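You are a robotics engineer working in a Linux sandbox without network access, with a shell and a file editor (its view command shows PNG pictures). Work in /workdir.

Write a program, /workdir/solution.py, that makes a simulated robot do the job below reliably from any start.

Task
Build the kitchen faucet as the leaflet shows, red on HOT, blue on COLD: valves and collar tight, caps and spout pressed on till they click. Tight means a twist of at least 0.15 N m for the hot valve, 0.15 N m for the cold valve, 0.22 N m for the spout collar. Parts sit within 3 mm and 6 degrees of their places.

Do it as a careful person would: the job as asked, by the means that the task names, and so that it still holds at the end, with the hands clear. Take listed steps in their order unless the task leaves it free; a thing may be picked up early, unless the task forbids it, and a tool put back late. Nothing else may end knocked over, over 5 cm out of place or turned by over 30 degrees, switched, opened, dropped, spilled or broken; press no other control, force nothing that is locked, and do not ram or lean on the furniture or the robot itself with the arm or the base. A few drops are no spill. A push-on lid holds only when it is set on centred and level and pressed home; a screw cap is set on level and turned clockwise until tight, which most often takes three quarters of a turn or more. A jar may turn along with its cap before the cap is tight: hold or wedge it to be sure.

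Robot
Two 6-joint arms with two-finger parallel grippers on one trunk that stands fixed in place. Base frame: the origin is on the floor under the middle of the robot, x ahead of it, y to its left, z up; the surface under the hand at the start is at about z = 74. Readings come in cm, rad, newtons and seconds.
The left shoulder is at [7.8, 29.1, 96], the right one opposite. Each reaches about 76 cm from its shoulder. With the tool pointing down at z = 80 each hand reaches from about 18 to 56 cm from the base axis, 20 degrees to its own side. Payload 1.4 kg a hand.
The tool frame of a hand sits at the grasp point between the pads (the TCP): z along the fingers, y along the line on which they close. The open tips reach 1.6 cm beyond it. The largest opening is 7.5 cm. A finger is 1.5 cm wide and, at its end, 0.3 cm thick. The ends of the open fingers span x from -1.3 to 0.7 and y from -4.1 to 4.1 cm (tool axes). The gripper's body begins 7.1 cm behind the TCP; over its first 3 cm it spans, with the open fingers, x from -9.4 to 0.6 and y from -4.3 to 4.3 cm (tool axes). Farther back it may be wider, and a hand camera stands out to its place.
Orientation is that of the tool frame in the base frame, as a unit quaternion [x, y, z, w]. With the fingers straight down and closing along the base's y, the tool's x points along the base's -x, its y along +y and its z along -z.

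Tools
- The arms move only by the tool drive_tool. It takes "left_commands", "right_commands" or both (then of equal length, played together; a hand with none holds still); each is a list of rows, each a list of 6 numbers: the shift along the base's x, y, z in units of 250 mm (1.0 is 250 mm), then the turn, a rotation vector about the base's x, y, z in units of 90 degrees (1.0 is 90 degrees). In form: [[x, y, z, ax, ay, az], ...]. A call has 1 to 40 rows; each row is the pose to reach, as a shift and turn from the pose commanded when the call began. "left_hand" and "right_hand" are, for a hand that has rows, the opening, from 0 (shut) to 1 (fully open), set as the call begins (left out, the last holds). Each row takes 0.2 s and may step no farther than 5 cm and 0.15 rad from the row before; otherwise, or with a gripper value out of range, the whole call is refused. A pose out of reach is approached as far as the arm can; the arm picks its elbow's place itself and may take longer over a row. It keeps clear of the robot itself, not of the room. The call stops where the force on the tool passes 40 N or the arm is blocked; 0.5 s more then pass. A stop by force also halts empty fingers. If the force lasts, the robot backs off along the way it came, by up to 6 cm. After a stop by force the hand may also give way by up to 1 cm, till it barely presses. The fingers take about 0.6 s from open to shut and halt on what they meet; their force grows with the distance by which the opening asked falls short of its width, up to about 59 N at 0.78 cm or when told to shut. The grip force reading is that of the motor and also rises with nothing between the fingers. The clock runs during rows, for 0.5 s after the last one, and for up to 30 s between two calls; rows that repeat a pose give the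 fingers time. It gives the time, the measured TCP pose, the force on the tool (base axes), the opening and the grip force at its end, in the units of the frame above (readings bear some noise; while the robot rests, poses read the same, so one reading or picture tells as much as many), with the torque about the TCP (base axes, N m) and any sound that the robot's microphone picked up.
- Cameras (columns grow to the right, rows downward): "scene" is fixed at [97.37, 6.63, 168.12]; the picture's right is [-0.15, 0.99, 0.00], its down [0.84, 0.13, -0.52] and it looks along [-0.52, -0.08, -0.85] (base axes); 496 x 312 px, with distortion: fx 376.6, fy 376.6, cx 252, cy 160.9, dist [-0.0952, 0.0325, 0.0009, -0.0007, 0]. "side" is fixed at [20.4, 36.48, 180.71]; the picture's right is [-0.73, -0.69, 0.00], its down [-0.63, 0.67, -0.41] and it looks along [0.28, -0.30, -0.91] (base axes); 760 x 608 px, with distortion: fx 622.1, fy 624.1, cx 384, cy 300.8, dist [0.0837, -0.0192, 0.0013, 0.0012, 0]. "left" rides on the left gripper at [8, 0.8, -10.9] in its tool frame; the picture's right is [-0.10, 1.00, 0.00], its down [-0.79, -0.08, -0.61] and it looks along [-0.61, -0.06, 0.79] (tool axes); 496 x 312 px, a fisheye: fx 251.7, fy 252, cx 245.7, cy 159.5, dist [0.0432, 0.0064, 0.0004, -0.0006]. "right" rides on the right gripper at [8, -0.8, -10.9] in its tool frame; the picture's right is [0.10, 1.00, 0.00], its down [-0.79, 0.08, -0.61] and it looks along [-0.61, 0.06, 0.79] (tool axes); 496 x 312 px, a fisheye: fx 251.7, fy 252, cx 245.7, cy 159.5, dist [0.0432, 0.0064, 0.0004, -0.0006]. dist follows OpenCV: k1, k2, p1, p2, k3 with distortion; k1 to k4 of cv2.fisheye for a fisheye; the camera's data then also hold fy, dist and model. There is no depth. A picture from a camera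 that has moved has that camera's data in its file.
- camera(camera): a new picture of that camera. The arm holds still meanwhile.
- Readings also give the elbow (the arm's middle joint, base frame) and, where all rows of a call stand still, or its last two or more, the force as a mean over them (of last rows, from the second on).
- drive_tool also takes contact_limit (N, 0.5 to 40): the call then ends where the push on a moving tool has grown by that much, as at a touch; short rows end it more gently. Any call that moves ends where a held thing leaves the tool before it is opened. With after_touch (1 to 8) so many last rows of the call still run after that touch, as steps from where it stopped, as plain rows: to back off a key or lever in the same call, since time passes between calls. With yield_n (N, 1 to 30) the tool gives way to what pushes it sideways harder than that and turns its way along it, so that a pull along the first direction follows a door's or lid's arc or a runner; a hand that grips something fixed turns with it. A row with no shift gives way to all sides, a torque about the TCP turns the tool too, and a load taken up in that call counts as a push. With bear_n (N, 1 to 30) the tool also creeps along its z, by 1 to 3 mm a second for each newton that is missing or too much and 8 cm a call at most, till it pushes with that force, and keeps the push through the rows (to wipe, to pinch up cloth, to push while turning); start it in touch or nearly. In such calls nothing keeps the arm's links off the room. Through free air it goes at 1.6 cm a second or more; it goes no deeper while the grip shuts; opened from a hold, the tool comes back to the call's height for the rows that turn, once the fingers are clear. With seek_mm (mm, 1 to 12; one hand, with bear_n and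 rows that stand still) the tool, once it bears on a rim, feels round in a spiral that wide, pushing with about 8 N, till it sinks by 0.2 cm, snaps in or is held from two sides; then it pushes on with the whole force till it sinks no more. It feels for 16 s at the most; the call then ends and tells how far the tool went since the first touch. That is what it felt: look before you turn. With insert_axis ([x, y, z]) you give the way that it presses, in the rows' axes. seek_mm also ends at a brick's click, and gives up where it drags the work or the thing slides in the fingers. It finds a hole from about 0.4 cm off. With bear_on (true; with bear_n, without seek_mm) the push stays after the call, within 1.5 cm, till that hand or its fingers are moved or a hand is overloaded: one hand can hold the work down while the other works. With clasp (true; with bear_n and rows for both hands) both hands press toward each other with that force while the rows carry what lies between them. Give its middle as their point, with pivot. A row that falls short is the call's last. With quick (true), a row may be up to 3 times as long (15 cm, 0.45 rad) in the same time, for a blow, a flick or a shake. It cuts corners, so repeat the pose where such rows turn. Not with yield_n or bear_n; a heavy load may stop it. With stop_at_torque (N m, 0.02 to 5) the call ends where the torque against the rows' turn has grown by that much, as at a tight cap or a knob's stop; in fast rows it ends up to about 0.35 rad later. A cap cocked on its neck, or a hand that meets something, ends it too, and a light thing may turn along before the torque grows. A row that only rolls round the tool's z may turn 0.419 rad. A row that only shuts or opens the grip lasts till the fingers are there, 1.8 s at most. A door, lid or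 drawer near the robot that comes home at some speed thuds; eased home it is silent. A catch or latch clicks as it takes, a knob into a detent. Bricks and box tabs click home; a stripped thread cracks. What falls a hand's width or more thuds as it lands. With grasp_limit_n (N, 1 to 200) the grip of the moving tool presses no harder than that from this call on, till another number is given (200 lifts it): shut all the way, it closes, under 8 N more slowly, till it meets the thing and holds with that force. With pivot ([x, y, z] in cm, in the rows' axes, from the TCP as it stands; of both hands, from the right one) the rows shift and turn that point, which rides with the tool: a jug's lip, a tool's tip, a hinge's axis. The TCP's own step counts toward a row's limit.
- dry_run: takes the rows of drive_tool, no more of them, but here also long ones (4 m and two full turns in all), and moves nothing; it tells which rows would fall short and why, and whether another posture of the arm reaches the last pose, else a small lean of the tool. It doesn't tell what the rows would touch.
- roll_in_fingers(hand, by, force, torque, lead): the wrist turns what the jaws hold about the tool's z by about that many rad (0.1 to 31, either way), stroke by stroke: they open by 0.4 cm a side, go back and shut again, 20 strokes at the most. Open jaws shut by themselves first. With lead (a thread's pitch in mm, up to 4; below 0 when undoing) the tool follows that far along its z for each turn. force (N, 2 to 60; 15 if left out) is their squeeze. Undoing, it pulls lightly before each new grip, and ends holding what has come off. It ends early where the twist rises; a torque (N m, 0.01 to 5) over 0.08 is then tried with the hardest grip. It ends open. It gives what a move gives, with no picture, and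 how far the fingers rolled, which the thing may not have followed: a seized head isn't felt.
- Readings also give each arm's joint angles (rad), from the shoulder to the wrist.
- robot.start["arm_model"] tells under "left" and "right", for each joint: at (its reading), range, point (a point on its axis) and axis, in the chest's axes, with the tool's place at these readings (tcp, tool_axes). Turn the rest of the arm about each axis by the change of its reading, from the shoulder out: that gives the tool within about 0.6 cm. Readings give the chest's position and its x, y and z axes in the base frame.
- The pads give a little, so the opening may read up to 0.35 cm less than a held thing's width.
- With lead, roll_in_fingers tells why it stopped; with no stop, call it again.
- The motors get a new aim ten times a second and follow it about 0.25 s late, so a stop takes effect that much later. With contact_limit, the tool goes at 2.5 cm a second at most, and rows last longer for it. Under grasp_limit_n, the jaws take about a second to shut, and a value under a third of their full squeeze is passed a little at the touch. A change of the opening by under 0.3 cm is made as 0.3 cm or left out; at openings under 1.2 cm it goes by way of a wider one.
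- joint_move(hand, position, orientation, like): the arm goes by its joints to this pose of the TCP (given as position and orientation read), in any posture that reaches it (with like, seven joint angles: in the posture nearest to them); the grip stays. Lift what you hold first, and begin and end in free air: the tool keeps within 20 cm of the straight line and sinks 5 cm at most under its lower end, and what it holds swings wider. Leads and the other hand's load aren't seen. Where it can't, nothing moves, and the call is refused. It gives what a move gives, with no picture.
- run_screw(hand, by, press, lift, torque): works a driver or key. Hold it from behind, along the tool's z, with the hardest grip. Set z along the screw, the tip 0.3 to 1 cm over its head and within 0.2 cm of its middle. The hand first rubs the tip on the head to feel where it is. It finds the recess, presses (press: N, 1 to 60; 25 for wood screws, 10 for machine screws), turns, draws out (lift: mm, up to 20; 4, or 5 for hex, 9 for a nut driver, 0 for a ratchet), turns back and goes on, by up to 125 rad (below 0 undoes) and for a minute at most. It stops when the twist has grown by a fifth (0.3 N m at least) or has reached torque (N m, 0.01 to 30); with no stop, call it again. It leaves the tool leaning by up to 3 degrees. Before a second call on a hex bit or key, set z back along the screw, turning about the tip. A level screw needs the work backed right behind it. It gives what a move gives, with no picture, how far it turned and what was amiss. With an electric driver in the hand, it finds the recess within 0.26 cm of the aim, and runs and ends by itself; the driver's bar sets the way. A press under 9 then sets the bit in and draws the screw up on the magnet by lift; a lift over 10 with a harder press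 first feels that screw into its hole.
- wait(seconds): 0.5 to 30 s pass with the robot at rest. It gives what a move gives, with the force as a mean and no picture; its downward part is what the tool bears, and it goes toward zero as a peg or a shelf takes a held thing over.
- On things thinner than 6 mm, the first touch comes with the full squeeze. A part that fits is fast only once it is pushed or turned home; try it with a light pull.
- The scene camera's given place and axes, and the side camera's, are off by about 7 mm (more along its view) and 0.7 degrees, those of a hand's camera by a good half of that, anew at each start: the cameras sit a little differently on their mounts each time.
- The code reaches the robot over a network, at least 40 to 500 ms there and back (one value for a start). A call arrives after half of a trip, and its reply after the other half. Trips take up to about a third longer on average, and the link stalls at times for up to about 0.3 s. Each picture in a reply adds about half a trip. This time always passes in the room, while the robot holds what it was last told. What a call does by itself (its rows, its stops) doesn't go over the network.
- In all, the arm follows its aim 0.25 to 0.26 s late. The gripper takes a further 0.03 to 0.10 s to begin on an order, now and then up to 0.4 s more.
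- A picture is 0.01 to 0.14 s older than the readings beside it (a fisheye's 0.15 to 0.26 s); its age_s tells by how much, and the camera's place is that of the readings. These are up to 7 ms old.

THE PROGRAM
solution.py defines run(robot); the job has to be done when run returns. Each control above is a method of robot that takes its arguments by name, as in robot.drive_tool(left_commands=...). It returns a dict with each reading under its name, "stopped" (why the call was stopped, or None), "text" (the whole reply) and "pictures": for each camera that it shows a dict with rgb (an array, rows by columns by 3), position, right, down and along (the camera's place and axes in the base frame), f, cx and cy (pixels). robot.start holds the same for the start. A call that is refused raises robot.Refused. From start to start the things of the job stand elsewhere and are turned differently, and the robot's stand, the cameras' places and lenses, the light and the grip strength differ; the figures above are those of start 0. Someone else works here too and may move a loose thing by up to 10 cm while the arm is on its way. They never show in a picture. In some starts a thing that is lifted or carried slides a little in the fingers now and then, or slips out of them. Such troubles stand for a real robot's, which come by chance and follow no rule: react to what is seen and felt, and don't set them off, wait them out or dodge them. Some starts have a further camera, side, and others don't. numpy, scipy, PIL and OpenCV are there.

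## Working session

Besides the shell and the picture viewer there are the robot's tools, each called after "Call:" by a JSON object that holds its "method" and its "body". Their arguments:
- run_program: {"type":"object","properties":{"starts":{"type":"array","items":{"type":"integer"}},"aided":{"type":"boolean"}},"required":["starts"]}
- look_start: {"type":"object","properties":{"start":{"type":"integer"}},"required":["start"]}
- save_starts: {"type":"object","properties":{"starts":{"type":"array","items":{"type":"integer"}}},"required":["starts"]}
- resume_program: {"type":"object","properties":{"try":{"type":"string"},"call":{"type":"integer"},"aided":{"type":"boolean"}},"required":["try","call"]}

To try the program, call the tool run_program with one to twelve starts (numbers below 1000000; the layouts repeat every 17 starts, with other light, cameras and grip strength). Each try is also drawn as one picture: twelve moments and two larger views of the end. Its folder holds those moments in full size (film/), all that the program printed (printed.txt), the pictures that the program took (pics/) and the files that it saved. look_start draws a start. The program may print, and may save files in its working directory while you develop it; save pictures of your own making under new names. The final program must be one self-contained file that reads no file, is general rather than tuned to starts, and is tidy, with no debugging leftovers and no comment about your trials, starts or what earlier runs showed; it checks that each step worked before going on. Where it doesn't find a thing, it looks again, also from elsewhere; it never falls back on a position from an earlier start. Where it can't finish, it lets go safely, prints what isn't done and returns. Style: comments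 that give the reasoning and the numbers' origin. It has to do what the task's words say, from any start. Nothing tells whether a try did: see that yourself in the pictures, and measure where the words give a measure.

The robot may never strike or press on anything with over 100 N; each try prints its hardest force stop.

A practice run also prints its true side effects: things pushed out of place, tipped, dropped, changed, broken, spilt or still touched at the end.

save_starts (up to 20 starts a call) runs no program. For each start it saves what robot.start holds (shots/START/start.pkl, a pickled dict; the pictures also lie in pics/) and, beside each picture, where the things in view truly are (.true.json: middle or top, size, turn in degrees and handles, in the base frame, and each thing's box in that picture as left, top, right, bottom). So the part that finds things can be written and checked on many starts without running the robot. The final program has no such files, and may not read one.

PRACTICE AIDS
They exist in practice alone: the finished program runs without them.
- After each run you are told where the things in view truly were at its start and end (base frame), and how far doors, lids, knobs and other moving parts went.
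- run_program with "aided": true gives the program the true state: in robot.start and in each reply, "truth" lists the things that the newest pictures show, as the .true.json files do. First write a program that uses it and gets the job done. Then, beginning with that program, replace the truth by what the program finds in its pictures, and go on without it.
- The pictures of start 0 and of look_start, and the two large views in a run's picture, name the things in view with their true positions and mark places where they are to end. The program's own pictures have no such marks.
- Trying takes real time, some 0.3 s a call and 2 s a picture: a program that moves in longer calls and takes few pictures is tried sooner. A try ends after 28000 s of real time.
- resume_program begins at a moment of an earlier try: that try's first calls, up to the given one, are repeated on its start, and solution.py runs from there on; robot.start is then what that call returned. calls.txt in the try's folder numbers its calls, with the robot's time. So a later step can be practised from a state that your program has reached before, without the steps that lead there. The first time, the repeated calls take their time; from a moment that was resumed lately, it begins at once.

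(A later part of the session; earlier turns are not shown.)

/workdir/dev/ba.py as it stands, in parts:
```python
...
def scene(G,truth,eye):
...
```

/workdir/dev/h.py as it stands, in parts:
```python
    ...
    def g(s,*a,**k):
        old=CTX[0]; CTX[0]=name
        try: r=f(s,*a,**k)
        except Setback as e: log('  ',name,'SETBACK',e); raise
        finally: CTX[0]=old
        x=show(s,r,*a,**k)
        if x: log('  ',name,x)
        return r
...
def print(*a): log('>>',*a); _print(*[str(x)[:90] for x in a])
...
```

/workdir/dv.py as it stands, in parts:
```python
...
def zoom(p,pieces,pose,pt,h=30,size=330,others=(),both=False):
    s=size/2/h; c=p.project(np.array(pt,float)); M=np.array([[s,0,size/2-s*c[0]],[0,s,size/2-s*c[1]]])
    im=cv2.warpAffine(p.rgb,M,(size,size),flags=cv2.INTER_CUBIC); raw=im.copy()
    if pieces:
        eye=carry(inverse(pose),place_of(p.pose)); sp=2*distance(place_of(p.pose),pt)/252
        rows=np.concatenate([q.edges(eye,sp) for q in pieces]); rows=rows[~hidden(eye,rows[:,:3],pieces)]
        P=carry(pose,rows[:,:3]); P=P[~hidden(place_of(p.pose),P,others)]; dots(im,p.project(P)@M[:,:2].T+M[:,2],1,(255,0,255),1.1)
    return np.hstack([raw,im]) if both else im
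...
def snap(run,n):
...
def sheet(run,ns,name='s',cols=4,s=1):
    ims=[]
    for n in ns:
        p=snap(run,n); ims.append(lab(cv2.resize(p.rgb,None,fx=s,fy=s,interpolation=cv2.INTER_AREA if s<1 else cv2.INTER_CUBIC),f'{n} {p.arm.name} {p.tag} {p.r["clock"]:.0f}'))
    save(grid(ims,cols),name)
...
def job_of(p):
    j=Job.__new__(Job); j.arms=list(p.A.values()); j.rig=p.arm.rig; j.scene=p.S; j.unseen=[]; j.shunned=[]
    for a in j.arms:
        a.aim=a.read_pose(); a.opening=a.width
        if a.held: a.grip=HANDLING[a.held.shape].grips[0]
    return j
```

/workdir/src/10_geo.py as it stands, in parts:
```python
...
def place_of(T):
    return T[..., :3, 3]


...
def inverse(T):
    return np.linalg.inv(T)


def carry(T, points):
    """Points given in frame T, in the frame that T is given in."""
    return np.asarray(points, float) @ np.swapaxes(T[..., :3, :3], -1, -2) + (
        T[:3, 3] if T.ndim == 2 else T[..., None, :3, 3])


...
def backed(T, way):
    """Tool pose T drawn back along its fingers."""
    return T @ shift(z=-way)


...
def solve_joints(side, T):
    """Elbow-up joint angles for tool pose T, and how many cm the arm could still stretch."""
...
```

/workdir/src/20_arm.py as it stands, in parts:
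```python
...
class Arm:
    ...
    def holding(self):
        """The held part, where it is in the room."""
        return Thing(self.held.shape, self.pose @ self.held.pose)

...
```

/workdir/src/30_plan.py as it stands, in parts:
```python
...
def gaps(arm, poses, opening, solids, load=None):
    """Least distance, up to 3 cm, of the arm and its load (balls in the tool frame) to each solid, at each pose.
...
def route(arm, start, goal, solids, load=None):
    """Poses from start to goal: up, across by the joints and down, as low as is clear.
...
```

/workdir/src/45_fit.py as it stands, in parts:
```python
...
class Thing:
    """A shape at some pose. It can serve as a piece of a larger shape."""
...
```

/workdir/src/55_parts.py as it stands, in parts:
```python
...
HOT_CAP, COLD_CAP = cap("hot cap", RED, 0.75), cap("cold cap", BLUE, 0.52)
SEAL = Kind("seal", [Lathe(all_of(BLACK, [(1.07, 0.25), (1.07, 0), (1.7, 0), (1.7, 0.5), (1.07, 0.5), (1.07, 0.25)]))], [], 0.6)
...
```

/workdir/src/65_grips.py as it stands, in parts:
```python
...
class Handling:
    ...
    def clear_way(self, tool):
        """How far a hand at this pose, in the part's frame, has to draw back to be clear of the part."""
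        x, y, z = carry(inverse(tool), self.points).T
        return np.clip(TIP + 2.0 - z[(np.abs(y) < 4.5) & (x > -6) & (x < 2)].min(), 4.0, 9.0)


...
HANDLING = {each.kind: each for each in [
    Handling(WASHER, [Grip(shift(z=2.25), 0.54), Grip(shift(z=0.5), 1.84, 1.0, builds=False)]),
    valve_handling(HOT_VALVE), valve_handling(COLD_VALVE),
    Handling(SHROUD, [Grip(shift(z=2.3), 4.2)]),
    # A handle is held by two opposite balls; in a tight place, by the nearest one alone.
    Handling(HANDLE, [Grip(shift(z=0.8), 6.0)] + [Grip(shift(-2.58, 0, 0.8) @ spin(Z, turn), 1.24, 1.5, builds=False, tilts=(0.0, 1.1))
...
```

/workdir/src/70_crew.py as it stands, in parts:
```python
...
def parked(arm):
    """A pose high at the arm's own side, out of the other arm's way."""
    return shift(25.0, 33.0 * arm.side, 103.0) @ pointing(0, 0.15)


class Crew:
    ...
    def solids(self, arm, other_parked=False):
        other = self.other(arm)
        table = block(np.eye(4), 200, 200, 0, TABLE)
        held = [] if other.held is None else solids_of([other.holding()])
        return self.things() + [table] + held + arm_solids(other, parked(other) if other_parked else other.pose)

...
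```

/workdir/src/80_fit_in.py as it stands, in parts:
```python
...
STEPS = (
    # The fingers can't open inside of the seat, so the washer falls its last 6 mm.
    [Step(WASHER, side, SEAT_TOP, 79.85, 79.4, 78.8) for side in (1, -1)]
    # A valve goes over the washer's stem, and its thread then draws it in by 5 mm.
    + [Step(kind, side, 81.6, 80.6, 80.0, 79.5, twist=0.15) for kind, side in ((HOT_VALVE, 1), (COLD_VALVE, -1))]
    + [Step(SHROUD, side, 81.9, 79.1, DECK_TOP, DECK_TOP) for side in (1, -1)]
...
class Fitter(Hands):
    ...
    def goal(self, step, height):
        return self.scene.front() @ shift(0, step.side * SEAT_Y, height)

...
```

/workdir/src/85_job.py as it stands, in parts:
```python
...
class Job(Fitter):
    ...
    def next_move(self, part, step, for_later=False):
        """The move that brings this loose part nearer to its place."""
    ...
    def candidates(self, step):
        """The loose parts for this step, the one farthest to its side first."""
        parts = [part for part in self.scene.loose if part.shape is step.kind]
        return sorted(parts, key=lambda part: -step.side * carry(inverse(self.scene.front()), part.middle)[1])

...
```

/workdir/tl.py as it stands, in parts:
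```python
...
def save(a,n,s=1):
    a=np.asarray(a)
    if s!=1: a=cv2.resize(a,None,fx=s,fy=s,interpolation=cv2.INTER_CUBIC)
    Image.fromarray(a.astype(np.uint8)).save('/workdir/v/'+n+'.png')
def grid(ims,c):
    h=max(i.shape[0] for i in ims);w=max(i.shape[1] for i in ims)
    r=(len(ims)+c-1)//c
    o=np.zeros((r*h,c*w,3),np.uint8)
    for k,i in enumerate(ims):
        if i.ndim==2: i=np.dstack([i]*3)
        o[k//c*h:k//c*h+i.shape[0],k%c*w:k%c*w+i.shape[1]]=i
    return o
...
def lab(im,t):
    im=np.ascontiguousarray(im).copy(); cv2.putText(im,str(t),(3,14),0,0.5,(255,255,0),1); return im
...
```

```bash
cd /workdir && sed -n '/STEP hot shroud/,/STEP cold shroud/p' runs/028_start29/log.txt | cut -c1-250; python3 - <<'E'
from dv import *
sheet('028_start17',[163,164,165,166,167,168,169,170,171,172],cols=4,s=.75)
ims=[]
for n in (163,164,165,166,167,168,170,171,172):
    p=snap('028_start17',n); pt=carry(p.S.faucet.pose,(0,0,80)); ims.append(lab(zoom(p,None,None,pt,h=55,size=300),f'{n} {p.arm.name}'))
save(grid(ims,5),'s')
E
```

```text
[424 745s] STEP hot shroud
[424 745s]    next_move shroud left grip 0 cost 0.1 tilt 15>15 from [38.67 14.63 76.73] rest None
[431 761s]    inspect pic 71 0.95 0.35/160 0.47/182 moved [-0.03 -0.12 -0.14] err [ 0.02 -0.03 -0.01] tilt 0/0 true [39.2, 15.4, 76.6] yaw 154.0
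[431 761s]    next_move shroud left grip 0 cost 0.1 tilt 15>15 from [38.64 14.51 76.59] rest None
[439 776s]    take pic 72 0.47/182 0.35/160 0.48/197 width 4.11 force 50.6 hold [ 0.72 -0.    2.9 ]
[440 777s]    ! stopped in row 6 (left hand): the held thing left the tool; the commanded pose is now the measured one heard: thud
[441 779s]    ! None heard: thud, thud
[441 779s]    insert SETBACK stopped in row 6 (left hand): the held thing left the tool; the commanded pose is now the measured one
[441 779s] >> Setback: stopped in row 6 (left hand): the held thing left the tool; the commanded pose is now the measured one
[469 812s]    search pic 81 for ['shroud'] near [46.22 13.74 92.26] {'reach': np.float64(13.238826948140325)} found [] truth [('valve shroud', [-59.9, 43.4, 2.6], 0), ('valve shroud', [44.4, 2.9, 76.6], 0)]
[469 812s] STEP hot shroud
[469 812s]    next_move shroud left grip 0 cost 0.1 tilt 15>15 from [43.56  1.91 76.71] rest None
[475 825s]    inspect pic 83 0.66 0.52/182 0.03/161 moved [ 0.09 -0.03  0.08] err [ 4.29 -7.05  0.19] tilt 0/0 true [40.2, 9.9, 76.6] yaw 136.0
[475 825s]    next_move shroud left grip 0 cost 0.1 tilt 15>15 from [43.65  1.88 76.79] rest None
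[478 830s]    take SETBACK the shroud doesn't show where it should
[478 830s] >> Setback: the shroud doesn't show where it should
[478 830s] STEP hot shroud
[478 830s]    next_move shroud left grip 0 cost 0.2 tilt 15>15 from [43.65  1.88 76.79] rest None
[487 845s]    inspect pic 87 1.04 0.40/144 0.50/167 moved [-3.84  6.95 -0.15] err [ 0.31 -0.18  0.04] tilt 0/0 true [40.2, 9.9, 76.6] yaw 136.0
[487 845s]    next_move shroud left grip 0 cost 0.1 tilt 15>15 from [39.82  8.83 76.64] rest None
[494 858s]    take pic 88 0.40/148 0.49/168 0.50/202 width 4.0 force 51.2 hold [0.69 0.   3.  ]
[500 870s]    measure pic 90 d 0.18 off [-0.18 -0.02] z 88.25 hold [ 0.81 -0.01  3.01] ['0.43/220 0.37/64', '0.44/222 0.37/64'] err [0.16 0.   0.05] tilt 1/0 true [53.2, 15.1, 90.8] yaw 149.0
[505 876s]    measure pic 92 d 0.15 off [-0.26 -0.05] z 82.75 hold [ 0.86 -0.09  2.92] ['0.45/219 0.43/58'] err [ 0.06 -0.01  0.05] tilt 0/1 true [53.2, 15.1, 85.3] yaw 149.0
[534 907s]    sink 4.78 4.0 82.48/-1 82.31/-0 82.12/0 .. 79.75/-1 79.62/-0 79.40/-1 79.15/-1 78.97/-1 78.84/-1 78.65/-0 78.48/4 78.43/6 78.39/8 foot [ 0.06 10.14]
[541 914s]    check pic 94 True rating 1.04 ['0.51/190 0.36/121', '0.52/192 0.37/120', '0.19/223 0.12/90'] off [0.07 0.06 0.16] err [0.05 0.08 0.16] tilt 1/0 true [53.5, 15.1, 81.0] yaw 149.0
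[541 914s] STEP cold shroud
```

View /workdir/v/s.png

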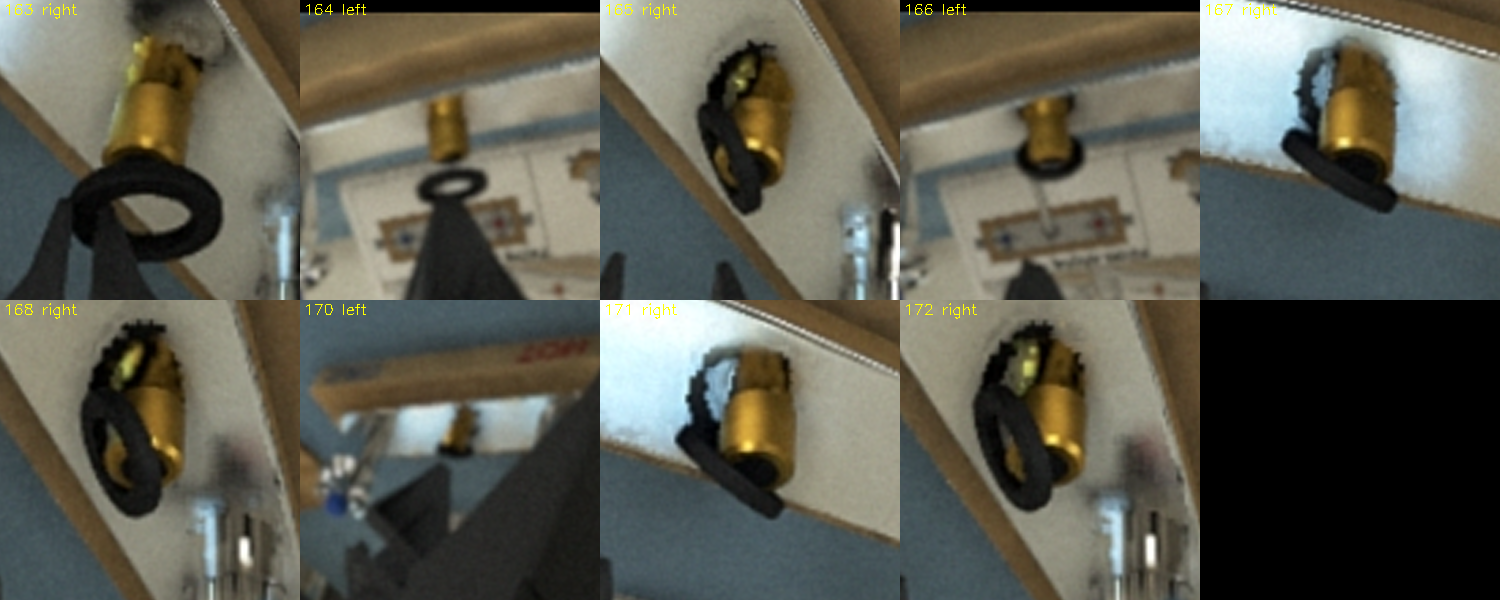

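```bash
cd /workdir && grep -n "POST_TOP =\|^PIPES\|POST_TOP" src/50_faucet.py | head; sed -n '/^PIPES/,/^FAUCET/p' src/50_faucet.py; for s in 18 21 23 27 28 30 31 32; do echo == $s; sed -n '/STEP seal/,/STEP collar/p' runs/028_start$s/log.txt | grep "check\|ease\|FAILED\|Setback\|sink 1.[0-9]* 4\|take" | sed 's/\[.0\.[0-9][0-9]\/.*.\] off/off/' | cut -c1-200; done
```

```text
7:BLOCK_TOP, DECK_TOP, SEAT_TOP, POST_TOP = 77.05, 78.4, 80.3, 80.6
12:POST = [(0.89, DECK_TOP, BRASS), (0.89, POST_TOP - 0.17, BRASS), (0.72, POST_TOP, BRASS), (0.58, POST_TOP, BORE), (0, POST_TOP)]
13:PIPES = [Lathe(SEAT, shift(y=SEAT_Y)), Lathe(SEAT, shift(y=-SEAT_Y)), Lathe(POST)]
PIPES = [Lathe(SEAT, shift(y=SEAT_Y)), Lathe(SEAT, shift(y=-SEAT_Y)), Lathe(POST)]
# Seen from above: a frame of wood round the pale deck, two brass seats, and the table round it.
FAUCET_PATTERN = np.concatenate([
== 18
[1158 1607s]    take pic 204 0.72/94 0.79/101 0.73/121 width 0.76 force 53.1 hold [0.38 1.38 1.82]
[1178 1630s]    sink 1.37 4.0 81.47/-1 81.35/-0 81.13/0 81.05/0 80.72/-0 80.47/1 80.32/0 80.26/2 80.21/7 foot [-0.23  0.05]
[1198 1652s]    check pic 212 False rating 1.00 off [ 0.02 -0.05  1.41] err [ 0.   -0.03 -0.01] tilt 26/26 true [48.6, 0.0, 80.0] yaw -155.0
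[1206 1669s]    approach FAILED [ 0.71 -0.03  0.18]
[1214 1678s]    ease_down left high [-0.97 -0.24 -0.  ] tool y [0.98 0.22 0.  ] tilt 18
[1224 1687s]    check pic 216 False rating 1.07 off [-0.   -0.09  1.32] err [ 0.06 -0.09 -0.09] tilt 18/17 true [48.5, 0.0, 80.0] yaw -156.0
[1242 1710s]    ease_down left high [-1.    0.02 -0.  ] tool y [ 1.    0.04 -0.01] tilt 18
[1246 1712s]    check pic 218 True rating 0.97 off [-0.02 -0.05  0.01] err [-0.02 -0.05  0.01] tilt 1/0 true [48.5, 0.0, 78.6] yaw -159.0
== 21
[1088 1872s]    take pic 185 0.80/115 0.79/111 0.82/119 width 0.8 force 56.3 hold [-0.12 -1.38  1.97]
[1110 1901s]    sink 1.20 4.0 81.30/-1 81.34/0 81.00/-0 81.00/1 80.87/-1 80.52/1 80.30/0 80.18/4 80.15/3 80.14/8 foot [-0.2  -0.09]
[1127 1924s]    check pic 193 False rating 0.97 off [ 0.05 -0.01  1.36] err [ 0.06 -0.01 -0.16] tilt 27/26 true [43.4, 5.0, 80.1] yaw -117.0
[1147 1955s]    ease_down left high [ 1.   -0.02 -0.  ] tool y [1.   0.02 0.  ] tilt 0
[1151 1958s]    check pic 195 True rating 0.75 off [ 0.04 -0.01  0.02] err [ 0.04 -0.11  0.02] tilt 0/0 true [43.5, 5.1, 78.6] yaw -113.0
== 23
[824 1288s]    take pic 135 0.78/117 0.76/97 0.74/122 width 0.65 force 53.3 hold [ 0.85 -1.38  1.81]
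[844 1314s]    sink 1.31 4.0 81.41/0 81.36/0 81.17/0 80.90/1 80.76/0 80.62/1 80.38/1 80.30/0 80.14/6 foot [-0.18 -0.32]
[863 1337s]    check pic 143 False rating 0.93 off [ 0.16 -0.05  1.42] err [ 0.06  0.02 -0.12] tilt 33/33 true [53.7, 4.9, 80.1] yaw 77.0
[874 1357s]    approach FAILED [ 0.5  -0.26  0.02]
[884 1369s]    ease_down right high [-0.96  0.27 -0.  ] tool y [-0.93  0.36  0.  ] tilt 36
[894 1381s]    check pic 147 False rating 1.06 off [-0.02  0.    1.42] err [ 0.03  0.05 -0.09] tilt 22/22 true [53.5, 4.9, 80.1] yaw 70.0
[899 1389s]    approach FAILED [ 0.7  -1.02 -0.06]
[907 1398s]    ease_down right high [-0.71  0.7  -0.  ] tool y [-0.63  0.77 -0.  ] tilt 32
[917 1409s]    check pic 151 False rating 1.03 off [0.   0.05 1.37] err [ 0.03 -0.   -0.04] tilt 17/18 true [53.5, 5.0, 80.0] yaw 70.0
[939 1444s]    ease_down left high [-0.53  0.85 -0.  ] tool y [-0.49  0.87  0.  ] tilt 33
[943 1446s]    check pic 153 True rating 0.87 off [-0.01  0.02  0.01] err [-0.01  0.02  0.01] tilt 0/0 true [53.5, 5.0, 78.6] yaw 72.0
== 27
[849 1300s]    take pic 145 0.51/112 0.51/96 0.57/125 width 0.71 force 58.6 hold [0.67 1.39 1.55]
[869 1324s]    sink 1.34 4.0 81.44/1 81.12/0 81.03/0 80.81/0 80.58/-0 80.50/3 80.47/3 80.42/5 foot [-0.04  0.17]
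[888 1345s]    check pic 153 False rating 0.76 off [-0.03 -0.3   1.21] err [ 0.02  0.09 -0.23] tilt 38/55 true [48.4, 4.5, 80.0] yaw -176.0
[898 1364s]    approach FAILED [-0.25 -0.69  0.02]
[906 1374s]    ease_down left high [ 0.39  0.92 -0.  ] tool y [ 0.35  0.93 -0.01] tilt 13
[916 1385s]    check pic 157 False rating 1.00 off [0.08 0.02 1.35] err [ 0.09 -0.05 -0.06] tilt 21/20 true [48.5, 5.0, 80.0] yaw -158.0
[934 1406s]    ease_down left high [-0.16  0.99 -0.  ] tool y [-0.16  0.99 -0.  ] tilt 14
[938 1409s]    check pic 159 True rating 0.81 off [-0.03  0.03 -0.04] err [-0.03 -0.07 -0.04] tilt 0/0 true [48.5, 5.1, 78.6] yaw -157.0
== 28
[1108 1565s]    take pic 167 0.61/70 0.80/74 0.61/110 width 0.58 force 52.1 hold [ 1.17 -1.39  1.41]
[1141 1621s]    take pic 170 0.78/114 0.74/113 0.76/118 width 0.61 force 51.8 hold [ 0.52 -1.38  1.81]
[1162 1644s]    sink 1.24 4.0 81.34/0 81.34/0 81.23/0 80.85/-0 80.75/0 80.58/0 80.35/1 80.24/1 80.11/5 foot [-0.15 -0.16]
[1176 1655s]    check pic 176 True rating 0.98 off [ 0.01 -0.05  0.02] err [ 0.01 -0.06  0.02] tilt 1/0 true [53.5, 0.0, 78.6] yaw -141.0
== 30
[943 1438s]    take pic 154 0.77/115 0.80/115 0.77/115 width 0.7 force 58.2 hold [ 0.44 -1.38  1.89]
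[963 1464s]    sink 1.30 4.0 81.40/-1 81.25/0 81.05/1 80.84/-0 80.66/0 80.54/1 80.33/2 80.29/7 80.28/6 foot [-0.05 -0.22]
[981 1486s]    check pic 162 False rating 1.08 off [-0.03 -0.06  1.54] err [-0.06 -0.03  0.02] tilt 23/22 true [53.6, -5.0, 80.1] yaw 164.0
[1002 1519s]    ease_down left high [-0.89 -0.46 -0.  ] tool y [0.86 0.51 0.01] tilt 32
[1006 1522s]    check pic 164 True rating 0.78 off [0.1  0.01 0.04] err [0.1  0.01 0.04] tilt 1/0 true [53.5, -5.0, 78.6] yaw 168.0
== 31
[845 1392s]    take SETBACK a pose was out of reach
[845 1392s] >> Setback: a pose was out of reach
[863 1419s]    take pic 148 0.76/116 0.77/117 0.78/118 width 0.78 force 49.8 hold [ 0.25 -1.38  1.83]
[884 1444s]    sink 1.31 4.0 81.41/0 81.16/-1 81.04/-0 80.90/0 80.67/1 80.41/1 80.30/0 80.27/5 foot [-0.18 -0.22]
[901 1466s]    check pic 156 False rating 1.03 off [0.08 0.02 1.46] err [-0.01  0.08 -0.07] tilt 35/35 true [43.7, -0.1, 80.1] yaw -84.0
[907 1478s]    approach FAILED [ 0.7  -0.42  0.14]
[915 1488s]    ease_down left high [-0.95  0.31 -0.  ] tool y [ 0.95 -0.3   0.01] tilt 5
[925 1500s]    check pic 160 False rating 1.01 off [0.01 0.06 1.41] err [ 0.04  0.09 -0.  ] tilt 21/20 true [43.5, -0.1, 80.0] yaw -87.0
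[943 1524s]    ease_down left high [-0.39  0.92 -0.  ] tool y [-0.38  0.92 -0.  ] tilt 5
[947 1527s]    check pic 162 True rating 0.82 off [-0.06  0.01 -0.04] err [-0.06  0.01 -0.04] tilt 0/0 true [43.5, 0.0, 78.6] yaw -82.0
== 32
[808 1182s]    take pic 138 0.73/116 0.80/114 0.73/121 width 0.85 force 58.9 hold [0.24 1.38 1.78]
[827 1203s]    sink 1.22 4.0 81.32/1 81.19/-0 81.06/0 80.83/1 80.63/0 80.49/1 80.40/5 80.35/9 foot [-0.14  0.16]
[844 1222s]    check pic 146 False rating 0.68 off [ 0.11 -0.03  1.26] err [-0.18  0.03 -0.28] tilt 38/45 true [43.9, -0.1, 80.1] yaw 56.0
[856 1241s]    approach FAILED [ 0.57 -0.64  0.17]
[864 1250s]    ease_down left high [-0.95  0.3  -0.  ] tool y [ 0.94 -0.35 -0.01] tilt 4
[874 1261s]    check pic 150 False rating 1.01 off [0.02 0.08 1.31] err [ 0.02  0.02 -0.1 ] tilt 18/17 true [43.5, 0.0, 80.0] yaw 32.0
[880 1268s]    approach FAILED [-0.03 -0.96 -0.1 ]
[888 1278s]    ease_down left high [ 0.05  1.   -0.  ] tool y [-0.01  1.   -0.  ] tilt 8
[898 1290s]    check pic 154 False rating 0.99 off [-0.    0.09  1.3 ] err [-0.01  0.03 -0.11] tilt 18/17 true [43.5, 0.0, 80.0] yaw 32.0
[921 1314s]    ease_down left high [ 0.14  0.99 -0.  ] tool y [0.17 0.98 0.01] tilt 9
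[925 1316s]    check pic 156 True rating 0.73 off [-0.06 -0.05 -0.03] err [-0.06 -0.05 -0.03] tilt 0/0 true [43.5, 0.0, 78.6] yaw 23.0
```

```bash
cd /workdir && cat > dev/t16.py <<'E'
from dv import *
def explain(j,arm,start,goal,load=None):
    sol=j.solids(arm); poses,lack=route(arm,start,goal,sol,load); g=gaps(arm,np.r_[[start],poses],arm.opening,sol,load)
    print(arm.name,'from',place_of(start),'to',place_of(goal),'lack',round(lack,2),len(poses),'n solids',len(sol))
    for k in np.flatnonzero(g.min(0)<1.5): print('   solid',k,place_of(sol[k].pose),sol[k].half,g[:,k].round(1))
E
python3 - <<'E'
exec(open('dev/t16.py').read())
n=int(sorted(glob.glob('runs/028_start25/snap*'))[-1][-8:-4]); p=snap('028_start25',n); j=job_of(p)
print([q.shape.name for q in j.scene.built])
for a in j.arms: print(a.name,place_of(a.pose),solve_joints(a.side,a.pose)[0])
R=j.arms[1]; explain(j,R,R.pose,parked(R)); L=j.arms[0]; explain(j,L,L.pose,parked(L))
n=int(sorted(glob.glob('runs/028_start26/snap*'))[-1][-8:-4]); p=snap('028_start26',n); j=job_of(p)
j.scene.built+= [Thing(COLD_CAP,j.goal(STEPS[9],85.25))] if len(j.scene.built)<10 else []
q=j.candidates(STEPS[10])[0]; m=j.next_move(q,STEPS[10]); print(m.cost)
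back=HANDLING[SEAL].clear_way(inverse(q.pose)@m.pick); m.arm.opening=7.5; explain(j,m.arm,m.arm.pose,backed(m.pick,back))
E
```

```text
['washer', 'washer', 'hot valve', 'cold valve', 'shroud', 'shroud', 'handle', 'handle', 'hot cap']
left [37.86 -5.85 92.48] [ 1.03  0.84  0.94  1.36  1.85 -1.58]
right [ 31.92 -22.48  96.22] [-0.17 -0.21  2.26  0.86  0.55 -1.29]
right from [ 31.92 -22.48  96.22] to [ 25. -33. 103.] lack 8.24 17 n solids 44
   solid 41 [ 31.46 -12.27 111.05] [9.   5.5  9.25] [ 1.   1.   1.   0.8  0.4  0.  -0.3 -0.6 -0.3 -0.5 -0.7 -0.5  0.4  1.   1.8  2.7  3.   3. ]
left from [37.86 -5.85 92.48] to [ 25.  33. 103.] lack -0.35 37 n solids 44
   solid 38 [ 31.91 -22.66  99.82] [6.  6.5 5. ] [0.8 2.3 3.  3.  3.  3.  3.  3.  3.  3.  3.  3.  3.  3.  3.  3.  3.  3.  3.  3.  3.  3.  3.  3.  3.  3.  3.  3.  3.  3.  3.  3.  3.  3.  3.  3.  3.  3. ]
5.20076205613441
right from [53.05  4.06 88.24] to [63.72 -1.75 78.12] lack 2.34 18 n solids 45
   solid 4 [53.16  6.59 75.53] [ 5.   15.    1.52] [3.  3.  3.  3.  3.  3.  3.  3.  3.  3.  3.  3.  3.  3.  3.  3.  3.  2.3 1.4]
   solid 7 [53.47 -3.56 79.35] [1.61 1.61 0.95] [3.  3.  3.  3.  3.  3.  3.  3.  3.  3.  3.  3.  3.  3.  3.  3.  3.  2.1 1.2]
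   solid 27 [53.47 -3.56 80.2 ] [0.99 0.99 1.4 ] [3.  3.  3.  3.  3.  3.  3.  3.  3.  3.  3.  3.  3.  3.  3.  3.  3.  1.7 1.3]
   solid 30 [53.47 -3.56 81.35] [1.5  1.5  1.85] [3.  3.  3.  3.  3.  3.  3.  3.  3.  3.  3.  3.  3.  3.  3.  3.  2.7 1.  0.8]
   solid 33 [53.47 -3.56 81.  ] [2.16 2.16 2.6 ] [3.  3.  3.  3.  3.  3.  3.  3.  3.  3.  3.  3.  3.  3.  3.  3.  1.9 0.4 0.1]
   solid 35 [53.47 -3.56 84.4 ] [2.93 2.93 0.8 ] [3.  3.  3.  3.  3.  3.  3.  3.  3.  3.  3.  3.  3.  3.  3.  2.8 0.3 0.3 0.7]
```

```bash
cd /workdir && echo == 18; sed -n '/STEP cold washer/,/STEP hot valve/p' runs/028_start18/log.txt | grep -v "measure" | cut -c1-170 | awk 'NR<9 || NR>16'; echo == 21;  sed -n '/STEP hot cap/,/STEP cold cap/p' runs/028_start21/log.txt | cut -c1-230
```

```text
== 18
[160 249s] STEP cold washer
[160 249s]    next_move washer right grip 0 cost 0.2 tilt 23>23 from [33.94 18.56 75.48] rest None
[167 259s]    inspect pic 47 1.18 0.64/100 0.69/87 moved [-0.02  0.54  0.02] err [0.19 0.75 0.11] tilt 0/0 true [34.0, 16.5, 75.4] yaw -165.0
[167 259s]    next_move washer right grip 0 cost 0.2 tilt 23>23 from [33.92 19.1  75.51] rest None
[176 271s]    take pic 48 0.68/87 0.64/103 0.70/91 width 0.46 force 52.8 hold [ 0.77 -0.    2.66]
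[196 294s]    sink 0.92 4.0 80.99/0 80.73/1 80.60/1 80.41/0 80.24/0 80.12/1 79.91/0 foot [ -0.01 -10.12]
[208 305s]    sink 0.83 4.0 80.90/0 80.71/-0 80.65/0 80.41/1 80.33/1 80.25/2 80.20/4 79.93/1 foot [ -0.03 -10.12]
[220 316s]    sink 0.89 4.0 80.95/-0 80.88/-0 80.68/0 80.58/1 80.38/2 80.33/4 80.30/7 foot [ -0.18 -10.25]
[367 452s]    sink 0.85 4.0 80.88/-0 80.71/1 80.57/0 80.42/1 80.31/3 80.27/5 foot [-0.2  -9.99]
[370 455s]    insert SETBACK the cold washer doesn't go in
[370 455s] >> Setback: the cold washer doesn't go in
[378 468s]    sink 2.00 3.0 74.74/0 74.64/-1 74.42/0 74.27/2 74.22/8 foot [-16.    -6.01]
[382 472s]    set_down ok
[382 472s]    lay_aside ok
[394 484s]    search pic 74 for ['washer', 'cold valve'] near [33.34 -4.22 75.62] {'reach': np.float64(11.577973383805949)} found [('washer', 1.04, [33.5, -4.0, 75.5])] t
[394 484s] STEP cold washer
[394 484s]    next_move washer right grip 0 cost 0.0 tilt 15>15 from [33.49 -3.98 75.51] rest None
[400 495s]    inspect pic 76 1.11 0.58/89 0.67/89 moved [-0.14 -0.1   0.05] err [0.23 0.42 0.16] tilt 0/0 true [32.3, -6.3, 75.4] yaw -149.0
[400 495s]    next_move washer right grip 0 cost 0.0 tilt 15>15 from [33.36 -4.08 75.56] rest None
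[407 506s]    take pic 77 0.58/89 0.67/89 0.66/92 width 0.46 force 52.5 hold [0.75 0.   2.79]
[430 530s]    sink 1.21 4.0 80.81/-2 80.75/0 80.40/-1 80.37/-0 80.30/0 80.15/0 79.91/-0 79.76/0 79.62/1 foot [  0.14 -10.1 ]
[437 536s]    check pic 83 True rating 0.84 ['0.56/30 0.41/16', '0.26/79 0.23/52', '0.19/91 0.42/60'] off [-0.03 -0.02  0.  ] err [ 0.06 -0.05  0.  ] tilt 1/0 true [48.4,
[437 536s] STEP hot valve
== 21
[750 1281s] STEP hot cap
[750 1281s]    next_move hot cap left grip 0 cost 0.1 tilt 22>23 from [56.    6.66 74.88] rest None
[757 1296s]    inspect pic 116 1.09 0.87/52 0.85/50 moved [ 0.02 -0.06  0.01] err [-0.02  0.01  0.09] tilt 0/0 true [56.9, 5.2, 74.8] yaw -58.0
[757 1296s]    next_move hot cap left grip 0 cost 0.1 tilt 22>23 from [56.02  6.59 74.89] rest None
[764 1308s]    take pic 117 0.83/50 0.86/52 0.85/51 width 1.82 force 56.4 hold [ 0.45 -0.    1.86]
[765 1310s]    ! stopped in row 7 (left hand): the held thing left the tool; the commanded pose is now the measured one heard: thud
[766 1311s]    insert SETBACK stopped in row 7 (left hand): the held thing left the tool; the commanded pose is now the measured one
[766 1311s] >> Setback: stopped in row 7 (left hand): the held thing left the tool; the commanded pose is now the measured one
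[785 1336s]    search pic 123 for ['hot cap'] near [44.3  15.19 90.55] {'reach': np.float64(11.077032961426898)} found [] truth [('hot index cap', [47.0, 23.9, 75.0], 87)]
[785 1336s] STEP hot cap
[873 1505s]    search pic 152 for ['hot cap'] near None {'away': 30.0} found [('hot cap', 0.74, [45.5, 25.1, 74.9])] truth [('hot index cap', [47.0, 23.9, 75.0], 87)]
[873 1505s]    next_move hot cap left grip 0 cost 5.4 tilt 45>45 from [45.49 25.07 74.94] rest (array([29.62,  7.87, 74.97]), np.False_)
[880 1528s]    inspect pic 154 0.72 0.65/51 0.51/72 moved [0.01 0.05 0.05] err [-0.14  0.12 -0.01] tilt 90/87 true [47.0, 23.9, 75.0] yaw -154.0
[880 1528s]    next_move hot cap left grip 0 cost 5.2 tilt 45>45 from [45.5  25.13 74.99] rest (array([29.62,  7.87, 74.97]), np.False_)
[887 1549s]    take pic 155 0.49/72 0.64/51 0.79/68 width 1.78 force 55.7 hold [ 1.13 -0.   -0.  ]
[894 1562s]    sink 2.00 3.0 75.78/2 75.55/-0 75.38/0 75.15/1 75.06/7 75.03/11 foot [-13.17   1.99]
[898 1567s]    set_down ok
[898 1567s]    next_move hot cap left grip 0 cost 2.1 tilt 30>60 from [29.43  6.96 74.97] rest None
[904 1578s]    inspect pic 157 0.81 0.66/51 0.62/62 moved [0.11 0.13 0.12] err [ 0.13 -0.08  0.09] tilt 90/87 true [30.3, 6.5, 75.0] yaw -173.0
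[904 1578s]    next_move hot cap left grip 0 cost 2.0 tilt 30>60 from [29.54  7.09 75.09] rest None
[917 1601s]    take pic 158 0.62/62 0.65/51 0.60/51 width 1.82 force 56.0 hold [ 0.62 -0.    1.39]
[923 1616s]    measure SETBACK the hot cap can't be made out in the hand
[923 1616s]    insert SETBACK the hot cap can't be made out in the hand
[923 1616s] >> Setback: the hot cap can't be made out in the hand
[932 1635s]    approach FAILED [0.07 0.65 0.02]
[935 1638s]    ! stopped in row 2 (left hand): the force on the tool passed its limit at 44 N (the readings are from after the stop); the commanded pose is now the measured one
[935 1638s]    sink 2.00 3.0 74.85/26 74.75/32 74.59/34 74.77/22 foot [-6.68 24.81]
[935 1638s]    set_down SETBACK stopped in row 2 (left hand): the force on the tool passed its limit at 44 N (the readings are from after the stop); the commanded pose is now the measured one
[935 1638s]    lay_aside SETBACK stopped in row 2 (left hand): the force on the tool passed its limit at 44 N (the readings are from after the stop); the commanded pose is now the measured one
[935 1638s] >> Setback: stopped in row 2 (left hand): the force on the tool passed its limit at 44 N (the readings are from after the stop); the commanded pose is now the measured one
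[943 1649s]    ! stopped in row 2 (left hand): the force on the tool passed its limit at 43 N (the readings are from after the stop); the commanded pose is now the measured one
[943 1649s]    sink 2.00 3.0 75.00/0 74.86/10 74.71/25 74.62/33 74.47/33 74.71/24 foot [-6.78 24.17]
[943 1649s]    set_down SETBACK stopped in row 2 (left hand): the force on the tool passed its limit at 43 N (the readings are from after the stop); the commanded pose is now the measured one
[943 1649s]    lay_aside SETBACK stopped in row 2 (left hand): the force on the tool passed its limit at 43 N (the readings are from after the stop); the commanded pose is now the measured one
[943 1649s] >> Setback: stopped in row 2 (left hand): the force on the tool passed its limit at 43 N (the readings are from after the stop); the commanded pose is now the measured one
[950 1658s]    sink 2.00 3.0 74.98/1 74.81/6 74.72/19 74.66/31 foot [-6.98 23.98]
[954 1663s]    set_down ok
[954 1663s]    lay_aside ok
[966 1684s]    search pic 164 for ['hot cap'] near [35.05 29.81 75.36] {'reach': np.float64(11.077032961426898)} found [('hot cap', 1.07, [34.8, 30.3, 74.8])] truth [('hot index cap', [36.4, 29.4, 74.8], 0)]
[966 1684s] STEP hot cap
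[966 1684s]    next_move hot cap left grip 0 cost 0.0 tilt 7>8 from [34.75 30.3  74.77] rest None
[972 1695s]    inspect pic 166 1.11 0.88/51 0.87/51 moved [-0.01  0.    0.02] err [-0.15  0.08 -0.02] tilt 0/0 true [36.4, 29.4, 74.8] yaw -106.0
[972 1695s]    next_move hot cap left grip 0 cost 0.0 tilt 7>8 from [34.74 30.3  74.78] rest None
[981 1710s]    take pic 167 0.86/51 0.88/52 0.85/51 width 1.82 force 56.2 hold [ 0.22 -0.    1.97]
[987 1721s]    measure pic 169 d 0.21 off [-0.14 -0.22] z 88.69 hold [ 0.24 -0.19  2.05] ['0.59/41 0.38/26', '0.62/42 0.37/26'] err [ 0.05  0.04 -0.01] tilt 0/0 true [43.3, 14.9, 89.4] yaw -120.0
[992 1727s]    measure pic 171 d 0.08 off [-0.19 -0.01] z 87.09 hold [ 0.21 -0.15  2.02] ['0.64/41 0.43/23'] err [ 0.01 -0.05 -0.01] tilt 1/0 true [43.3, 15.2, 87.8] yaw -120.0
[1006 1744s]    sink 2.16 4.0 86.71/0 86.63/1 86.44/1 86.25/0 86.04/-0 85.85/-1 85.63/-1 85.44/-0 85.35/5 85.30/9 foot [-0.01 10.16]
[1007 1745s]    ! None heard: snap
[1007 1745s]    press 16 click 1 85.30/9 85.22/10 foot [ 0.   10.16]
[1014 1753s]    check pic 173 True rating 0.73 ['0.62/50 0.53/38', '0.63/50 0.55/38', '0.64/51 0.54/38'] off [ 0.02  0.   -0.02] err [ 0.02 -0.05 -0.07] tilt 0/0 true [43.5, 15.2, 86.0] yaw -120.0
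[1014 1753s] STEP cold cap
```

```bash
cd /workdir && grep -m3 -A0 "measure" <(sed -n '/STEP cold washer/,$p' runs/028_start18/log.txt) | cut -c1-200; grep survey runs/028_start*/log.txt | cut -c1-120; python3 - <<'E'
from dv import *
ims=[]
for n in (158,159,160):
    p=snap('028_start21',n); a=p.A['left']
    q=a.holding() if a.held else [q for q in p.S.loose if q.shape is HOT_CAP][0]
    ims.append(lab(zoom(p,q.shape.pieces,q.pose,q.middle,h=40,size=300,both=True),f'{n} {p.arm.name}')); print([(t['centre'],t['tilt']) for t in p.truth if 'hot index' in t['name']],carry(inverse(p.G),q.middle))
save(grid(ims,3),'s')
E
```

```text
[182 281s]    measure pic 50 d 0.53 off [-0.11 -0.26] z 83.32 hold [ 0.88 -0.07  2.17] ['0.58/83 0.54/45', '0.63/80 0.52/46'] err [0.08 0.   0.12] tilt 0/1 true [48.3, -10.4, 84.6] yaw 168.0
[187 285s]    measure pic 52 d 0.17 off [-0.13 -0.11] z 81.14 hold [ 0.93 -0.13  2.04] ['0.46/86 0.50/44'] err [0.07 0.06 0.14] tilt 0/1 true [48.3, -10.3, 82.4] yaw 168.0
--
[229 323s]    measure pic 55 d 0.20 off [-0.31 -0.07] z 80.57 hold [ 1.04 -0.07  2.18] ['0.40/85 0.42/45 0.35/35', '0.41/81 0.41/46 0.32/34'] err [ 0.09 -0.    0.07] tilt 0/1 true [48.1, -10.2, 81.9] 
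runs/028_start17/log.txt:[87 129s] survey 28 faucet [-0.58  0.01] True missing [] cpu 39
runs/028_start18/log.txt:[114 185s] survey 36 faucet [0.53 2.55] True missing ['cold valve'] cpu 48
runs/028_start21/log.txt:[87 136s] survey 28 faucet [-0.85  1.02] True missing [] cpu 40
runs/028_start23/log.txt:[87 121s] survey 28 faucet [ 0.63 -0.32] True missing [] cpu 42
runs/028_start25/log.txt:[142 292s] survey 46 faucet [-0.37  0.32] True missing [] cpu 47
runs/028_start26/log.txt:[87 118s] survey 28 faucet [-0.34  1.59] True missing [] cpu 40
runs/028_start27/log.txt:[128 224s] survey 41 faucet [0.13 0.36] True missing [] cpu 46
runs/028_start28/log.txt:[87 114s] survey 28 faucet [-0.56  1.23] True missing [] cpu 40
runs/028_start29/log.txt:[87 126s] survey 28 faucet [-0.79 -1.15] True missing [] cpu 43
runs/028_start30/log.txt:[87 115s] survey 28 faucet [-0.1   0.42] True missing [] cpu 42
runs/028_start31/log.txt:[87 123s] survey 28 faucet [0.57 1.78] True missing [] cpu 40
runs/028_start32/log.txt:[87 109s] survey 28 faucet [-0.72  0.43] True missing [] cpu 41
[([30.3, 6.5, 75.0], 87)] [30.43  6.42 75.09]
[([43.1, 15.3, 88.9], 7)] [43.62 15.29 89.63]
[([43.1, 15.3, 88.9], 7)] [43.62 15.29 89.63]
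```

View /workdir/v/s.png

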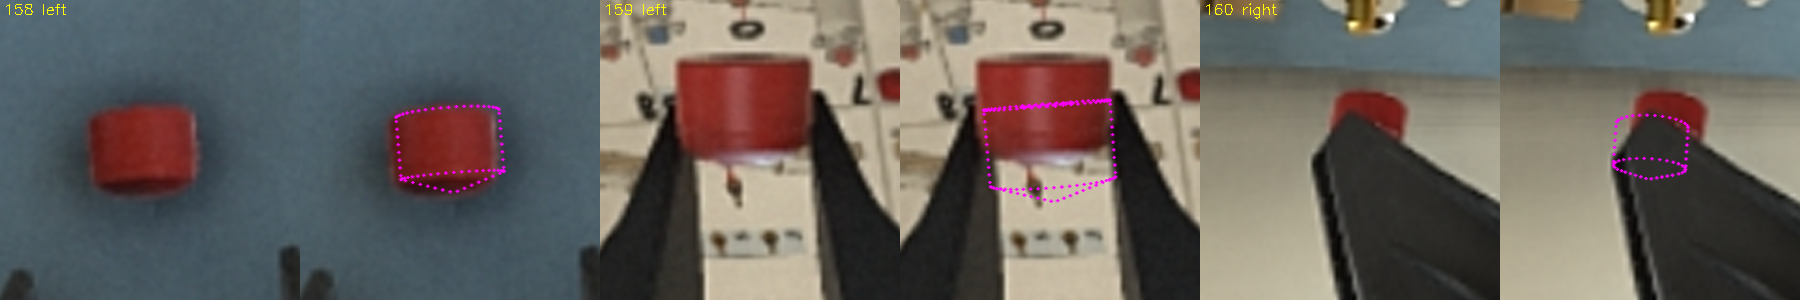

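```bash
cd /workdir && grep -B3 -A3 "didn't catch" runs/028_start31/log.txt | head -9 | cut -c1-200; grep -B5 "take SETBACK a pose" runs/028_start31/log.txt | cut -c1-260;  sed -n '/STEP spout/,$p' runs/028_start31/log.txt | grep -v "next_move\|inspect" | cut -c1-210 | awk 'NR<14 || NR>38'; grep -h "square" runs/028_start*/log.txt | cut -c1-110
```

```text
[87 123s]    next_move washer left grip 0 cost 0.0 tilt 8>8 from [32.57 30.6  75.39] rest None
[93 164s]    inspect pic 30 1.09 0.57/86 0.66/87 moved [ 0.09 -0.04 -0.06] err [-0.07  0.04 -0.07] tilt 0/0 true [33.4, 29.2, 75.4] yaw 166.0
[93 164s]    next_move washer left grip 0 cost 0.0 tilt 8>8 from [32.66 30.57 75.33] rest None
[101 178s]    take SETBACK the fingers didn't catch the washer
[101 178s] >> Setback: the fingers didn't catch the washer
[101 178s] STEP hot washer
[101 178s]    next_move washer left grip 0 cost 0.1 tilt 8>8 from [32.66 30.57 75.33] rest None
[111 196s]    inspect SETBACK the washer isn't where it was
[836 1368s] STEP seal
[836 1368s]    next_move seal left grip 1 cost 0.1 tilt 7>13 from [23.69  3.67 74.37] rest None
[843 1383s]    inspect pic 145 1.24 0.79/113 0.74/91 moved [-0.   -0.21 -0.12] err [ 0.01 -0.26  0.05] tilt 0/0 true [23.2, 2.8, 74.2] yaw -90.0
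[843 1383s]    next_move seal left grip 0 cost 0.3 tilt 0>10 from [23.69  3.45 74.25] rest None
[844 1390s]    ! None left hand out of reach, approached as far as the arm can: row 29 (row 29: the arm would meet the robot's body; short by 2.0 cm and 0.035 rad)
[845 1392s]    take SETBACK a pose was out of reach
[1115 1848s] STEP spout
[1129 1876s]    take pic 180 0.45/204 0.46/212 0.66/132 width 1.75 force 50.5 hold [ 5.63 -0.01 15.11]
[1139 1893s]    measure pic 183 d 0.77 off [0.43 0.87] z 86.46 hold [ 5.42  0.62 15.14] ['0.40/182 0.32/140 0.31/126', '0.40/224 0.23/136 0.31/123'] err [ 0.09  0.38 -0.06] tilt 3/1 true [38.2, 0.2, 94.9] yaw -
[1147 1903s]    measure pic 186 d 0.25 off [-0.14  0.12] z 84.61 hold [ 5.6   0.58 15.03] ['0.49/156 0.39/132 0.38/154'] err [0.04 0.26 0.06] tilt 1/2 true [37.9, -0.2, 93.1] yaw -90.0
[1155 1913s]    sink 3.53 4.0 84.33/-2 84.00/-0 83.93/-1 83.78/-0 83.76/3 83.70/4 83.70/5 foot [ 0.12 -0.03]
[1163 1921s]    sink 3.54 4.0 84.34/-3 84.11/-1 83.79/-1 83.71/4 83.69/5 foot [-0.11 -0.19]
[1175 1933s]    sink 3.53 4.0 84.33/-1 83.94/-1 83.83/-1 83.79/-2 83.71/4 foot [-0.04  0.14]
[1184 1941s]    measure pic 189 d 0.15 off [0.26 0.47] z 84.41 hold [ 5.65  0.6  15.12] ['0.49/156 0.36/150 0.40/164', '0.50/154 0.37/159 0.40/170'] err [ 0.02  0.27 -0.  ] tilt 1/3 true [38.1, 0.2, 92.8] yaw -
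[1192 1950s]    measure pic 192 d 0.30 off [0.3  0.48] z 84.94 hold [ 5.68  0.83 15.03] ['0.45/194 0.37/153 0.41/145'] err [-0.01  0.33 -0.05] tilt 1/3 true [38.2, 0.1, 93.4] yaw -89.0
[1200 1959s]    measure pic 195 d 0.21 off [0.08 0.06] z 84.66 hold [ 5.82  0.78 14.98] ['0.50/148 0.41/152 0.35/165'] err [-0.02  0.33  0.06] tilt 0/3 true [38.1, -0.3, 93.1] yaw -88.0
[1208 1968s]    sink 3.55 4.0 84.35/0 84.13/-1 83.96/-1 83.70/-2 83.67/2 83.64/-0 83.59/6 foot [ 0.12 -0.14]
[1219 1980s]    sink 3.50 4.0 84.30/-2 83.95/-0 83.85/-3 83.76/-0 83.63/3 83.58/6 83.55/7 foot [0.24 0.13]
[1232 1993s]    sink 3.56 4.0 84.36/-1 84.15/-1 83.93/-0 83.79/-1 83.67/1 83.63/4 foot [-0.16  0.01]
[1464 2350s]    measure pic 239 d 0.13 off [-0.13  0.05] z 84.28 hold [6.2  0.19 3.1 ] ['0.28/243 0.37/142 0.40/155'] err [-0.    0.06 -0.07] tilt 1/0 true [37.8, 0.0, 92.8] yaw -90.0
[1482 2371s]    sink 3.56 4.0 84.36/-1 84.25/-0 84.03/-1 .. 82.83/-0 82.68/-1 82.54/-1 82.31/-1 82.18/-1 81.93/-0 81.72/-0 81.61/2 81.59/2 81.56/5 foot [-0.02  0.22]
[1499 2390s]    ! None heard: snap
[1499 2390s]    press 27 click 1 81.56/5 81.54/6 81.51/6 81.49/8 .. 81.44/9 81.41/9 81.40/9 81.35/12 81.35/12 81.33/13 81.31/12 81.31/12 81.28/12 81.28/12 81.19/14 foot [0.01 0.46]
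[1506 2397s]    check pic 241 True rating 1.04 ['0.44/202 0.40/172', '0.44/207 0.38/197', '0.27/197 0.29/169'] off [ 0.01  0.19 -0.11] err [ 0.02  0.05 -0.21] tilt 1/0 true [38.0, -0.1, 90.1] yaw -89.0
[1510 2406s]    square: believed -0.0 pics 242 truth [(-89.0, [38.0, -0.1, 90.1])]
[1513 2411s]    square: believed -0.0 pics 243 truth [(-89.0, [38.0, -0.1, 90.1])]
[1524 2430s]    square: believed 1.3 pics 244 truth [(-89.0, [38.0, -0.1, 90.1])]
[1527 2434s]    square: believed 1.3 pics 245 truth [(-89.0, [38.0, -0.1, 90.1])]
[1541 2455s]    square: believed 1.6 pics 246 truth [(-90.0, [38.0, 0.0, 90.1])]
[1544 2460s]    square: believed 1.6 pics 247 truth [(-90.0, [38.0, 0.0, 90.1])]
[1544 2460s]    square end 0.7 0.46/283 0.42/292
[1545 2465s] >> The faucet is built.
[1545 2465s] END cpu 214 MB 257 pics 247
[1513 2089s]    square: believed 0.0 pics 245 truth [(-87.0, [43.0, -0.3, 90.1])]
[1516 2093s]    square: believed 0.0 pics 246 truth [(-87.0, [43.0, -0.3, 90.1])]
[1532 2113s]    square: believed 2.9 pics 247 truth [(-89.0, [43.0, -0.1, 90.1])]
[1535 2117s]    square: believed 2.9 pics 248 truth [(-89.0, [43.0, -0.1, 90.1])]
[1551 2138s]    square: believed 1.4 pics 249 truth [(-90.0, [43.0, 0.0, 90.1])]
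[1554 2142s]    square: believed 1.4 pics 250 truth [(-90.0, [43.0, 0.0, 90.1])]
[1554 2142s]    square end 0.8 0.40/274 0.47/285
[1351 2345s]    square: believed -0.0 pics 224 truth [(-88.0, [38.0, 4.8, 90.1])]
[1354 2350s]    square: believed -0.0 pics 225 truth [(-88.0, [38.0, 4.8, 90.1])]
[1369 2374s]    square: believed 2.2 pics 226 truth [(-89.0, [38.0, 4.9, 90.1])]
[1372 2379s]    square: believed 2.2 pics 227 truth [(-89.0, [38.0, 4.9, 90.1])]
[1387 2403s]    square: believed 1.9 pics 228 truth [(-90.0, [38.0, 5.0, 90.1])]
[1390 2408s]    square: believed 1.9 pics 229 truth [(-90.0, [38.0, 5.0, 90.1])]
[1390 2408s]    square end 0.5 0.38/288 0.47/298
[1202 1833s]    square: believed -0.0 pics 174 truth [(-89.0, [48.0, 4.9, 90.1])]
[1205 1838s]    square: believed -0.0 pics 175 truth [(-89.0, [48.0, 4.9, 90.1])]
[1205 1838s]    square end 1.1 0.49/265 0.44/258
[1144 1733s]    square: believed -0.0 pics 186 truth [(-90.0, [43.0, 5.0, 90.1])]
[1147 1737s]    square: believed -0.0 pics 187 truth [(-90.0, [43.0, 5.0, 90.1])]
[1147 1737s]    square end -0.2 0.37/268 0.39/276
[1461 2051s]    square: believed -0.0 pics 202 truth [(-92.0, [48.0, 0.2, 90.1])]
[1464 2056s]    square: believed -0.0 pics 203 truth [(-92.0, [48.0, 0.2, 90.1])]
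[1479 2076s]    square: believed -1.4 pics 204 truth [(-91.0, [48.0, 0.1, 90.1])]
[1482 2080s]    square: believed -1.4 pics 205 truth [(-91.0, [48.0, 0.1, 90.1])]
[1482 2080s]    square end -0.3 0.48/268 0.41/263
[1186 1823s]    square: believed 0.0 pics 185 truth [(-88.0, [48.0, -5.2, 90.1])]
[1189 1827s]    square: believed 0.0 pics 186 truth [(-88.0, [48.0, -5.2, 90.1])]
[1189 1827s]    square end 0.9 0.41/275 0.45/253
[1510 2406s]    square: believed -0.0 pics 242 truth [(-89.0, [38.0, -0.1, 90.1])]
[1513 2411s]    square: believed -0.0 pics 243 truth [(-89.0, [38.0, -0.1, 90.1])]
[1524 2430s]    square: believed 1.3 pics 244 truth [(-89.0, [38.0, -0.1, 90.1])]
[1527 2434s]    square: believed 1.3 pics 245 truth [(-89.0, [38.0, -0.1, 90.1])]
[1541 2455s]    square: believed 1.6 pics 246 truth [(-90.0, [38.0, 0.0, 90.1])]
[1544 2460s]    square: believed 1.6 pics 247 truth [(-90.0, [38.0, 0.0, 90.1])]
[1544 2460s]    square end 0.7 0.46/283 0.42/292
[1109 1602s]    square: believed 0.0 pics 180 truth [(-90.0, [38.0, 0.0, 90.1])]
[1112 1606s]    square: believed 0.0 pics 181 truth [(-90.0, [38.0, 0.0, 90.1])]
[1112 1606s]    square end 0.3 0.41/283 0.43/283
```

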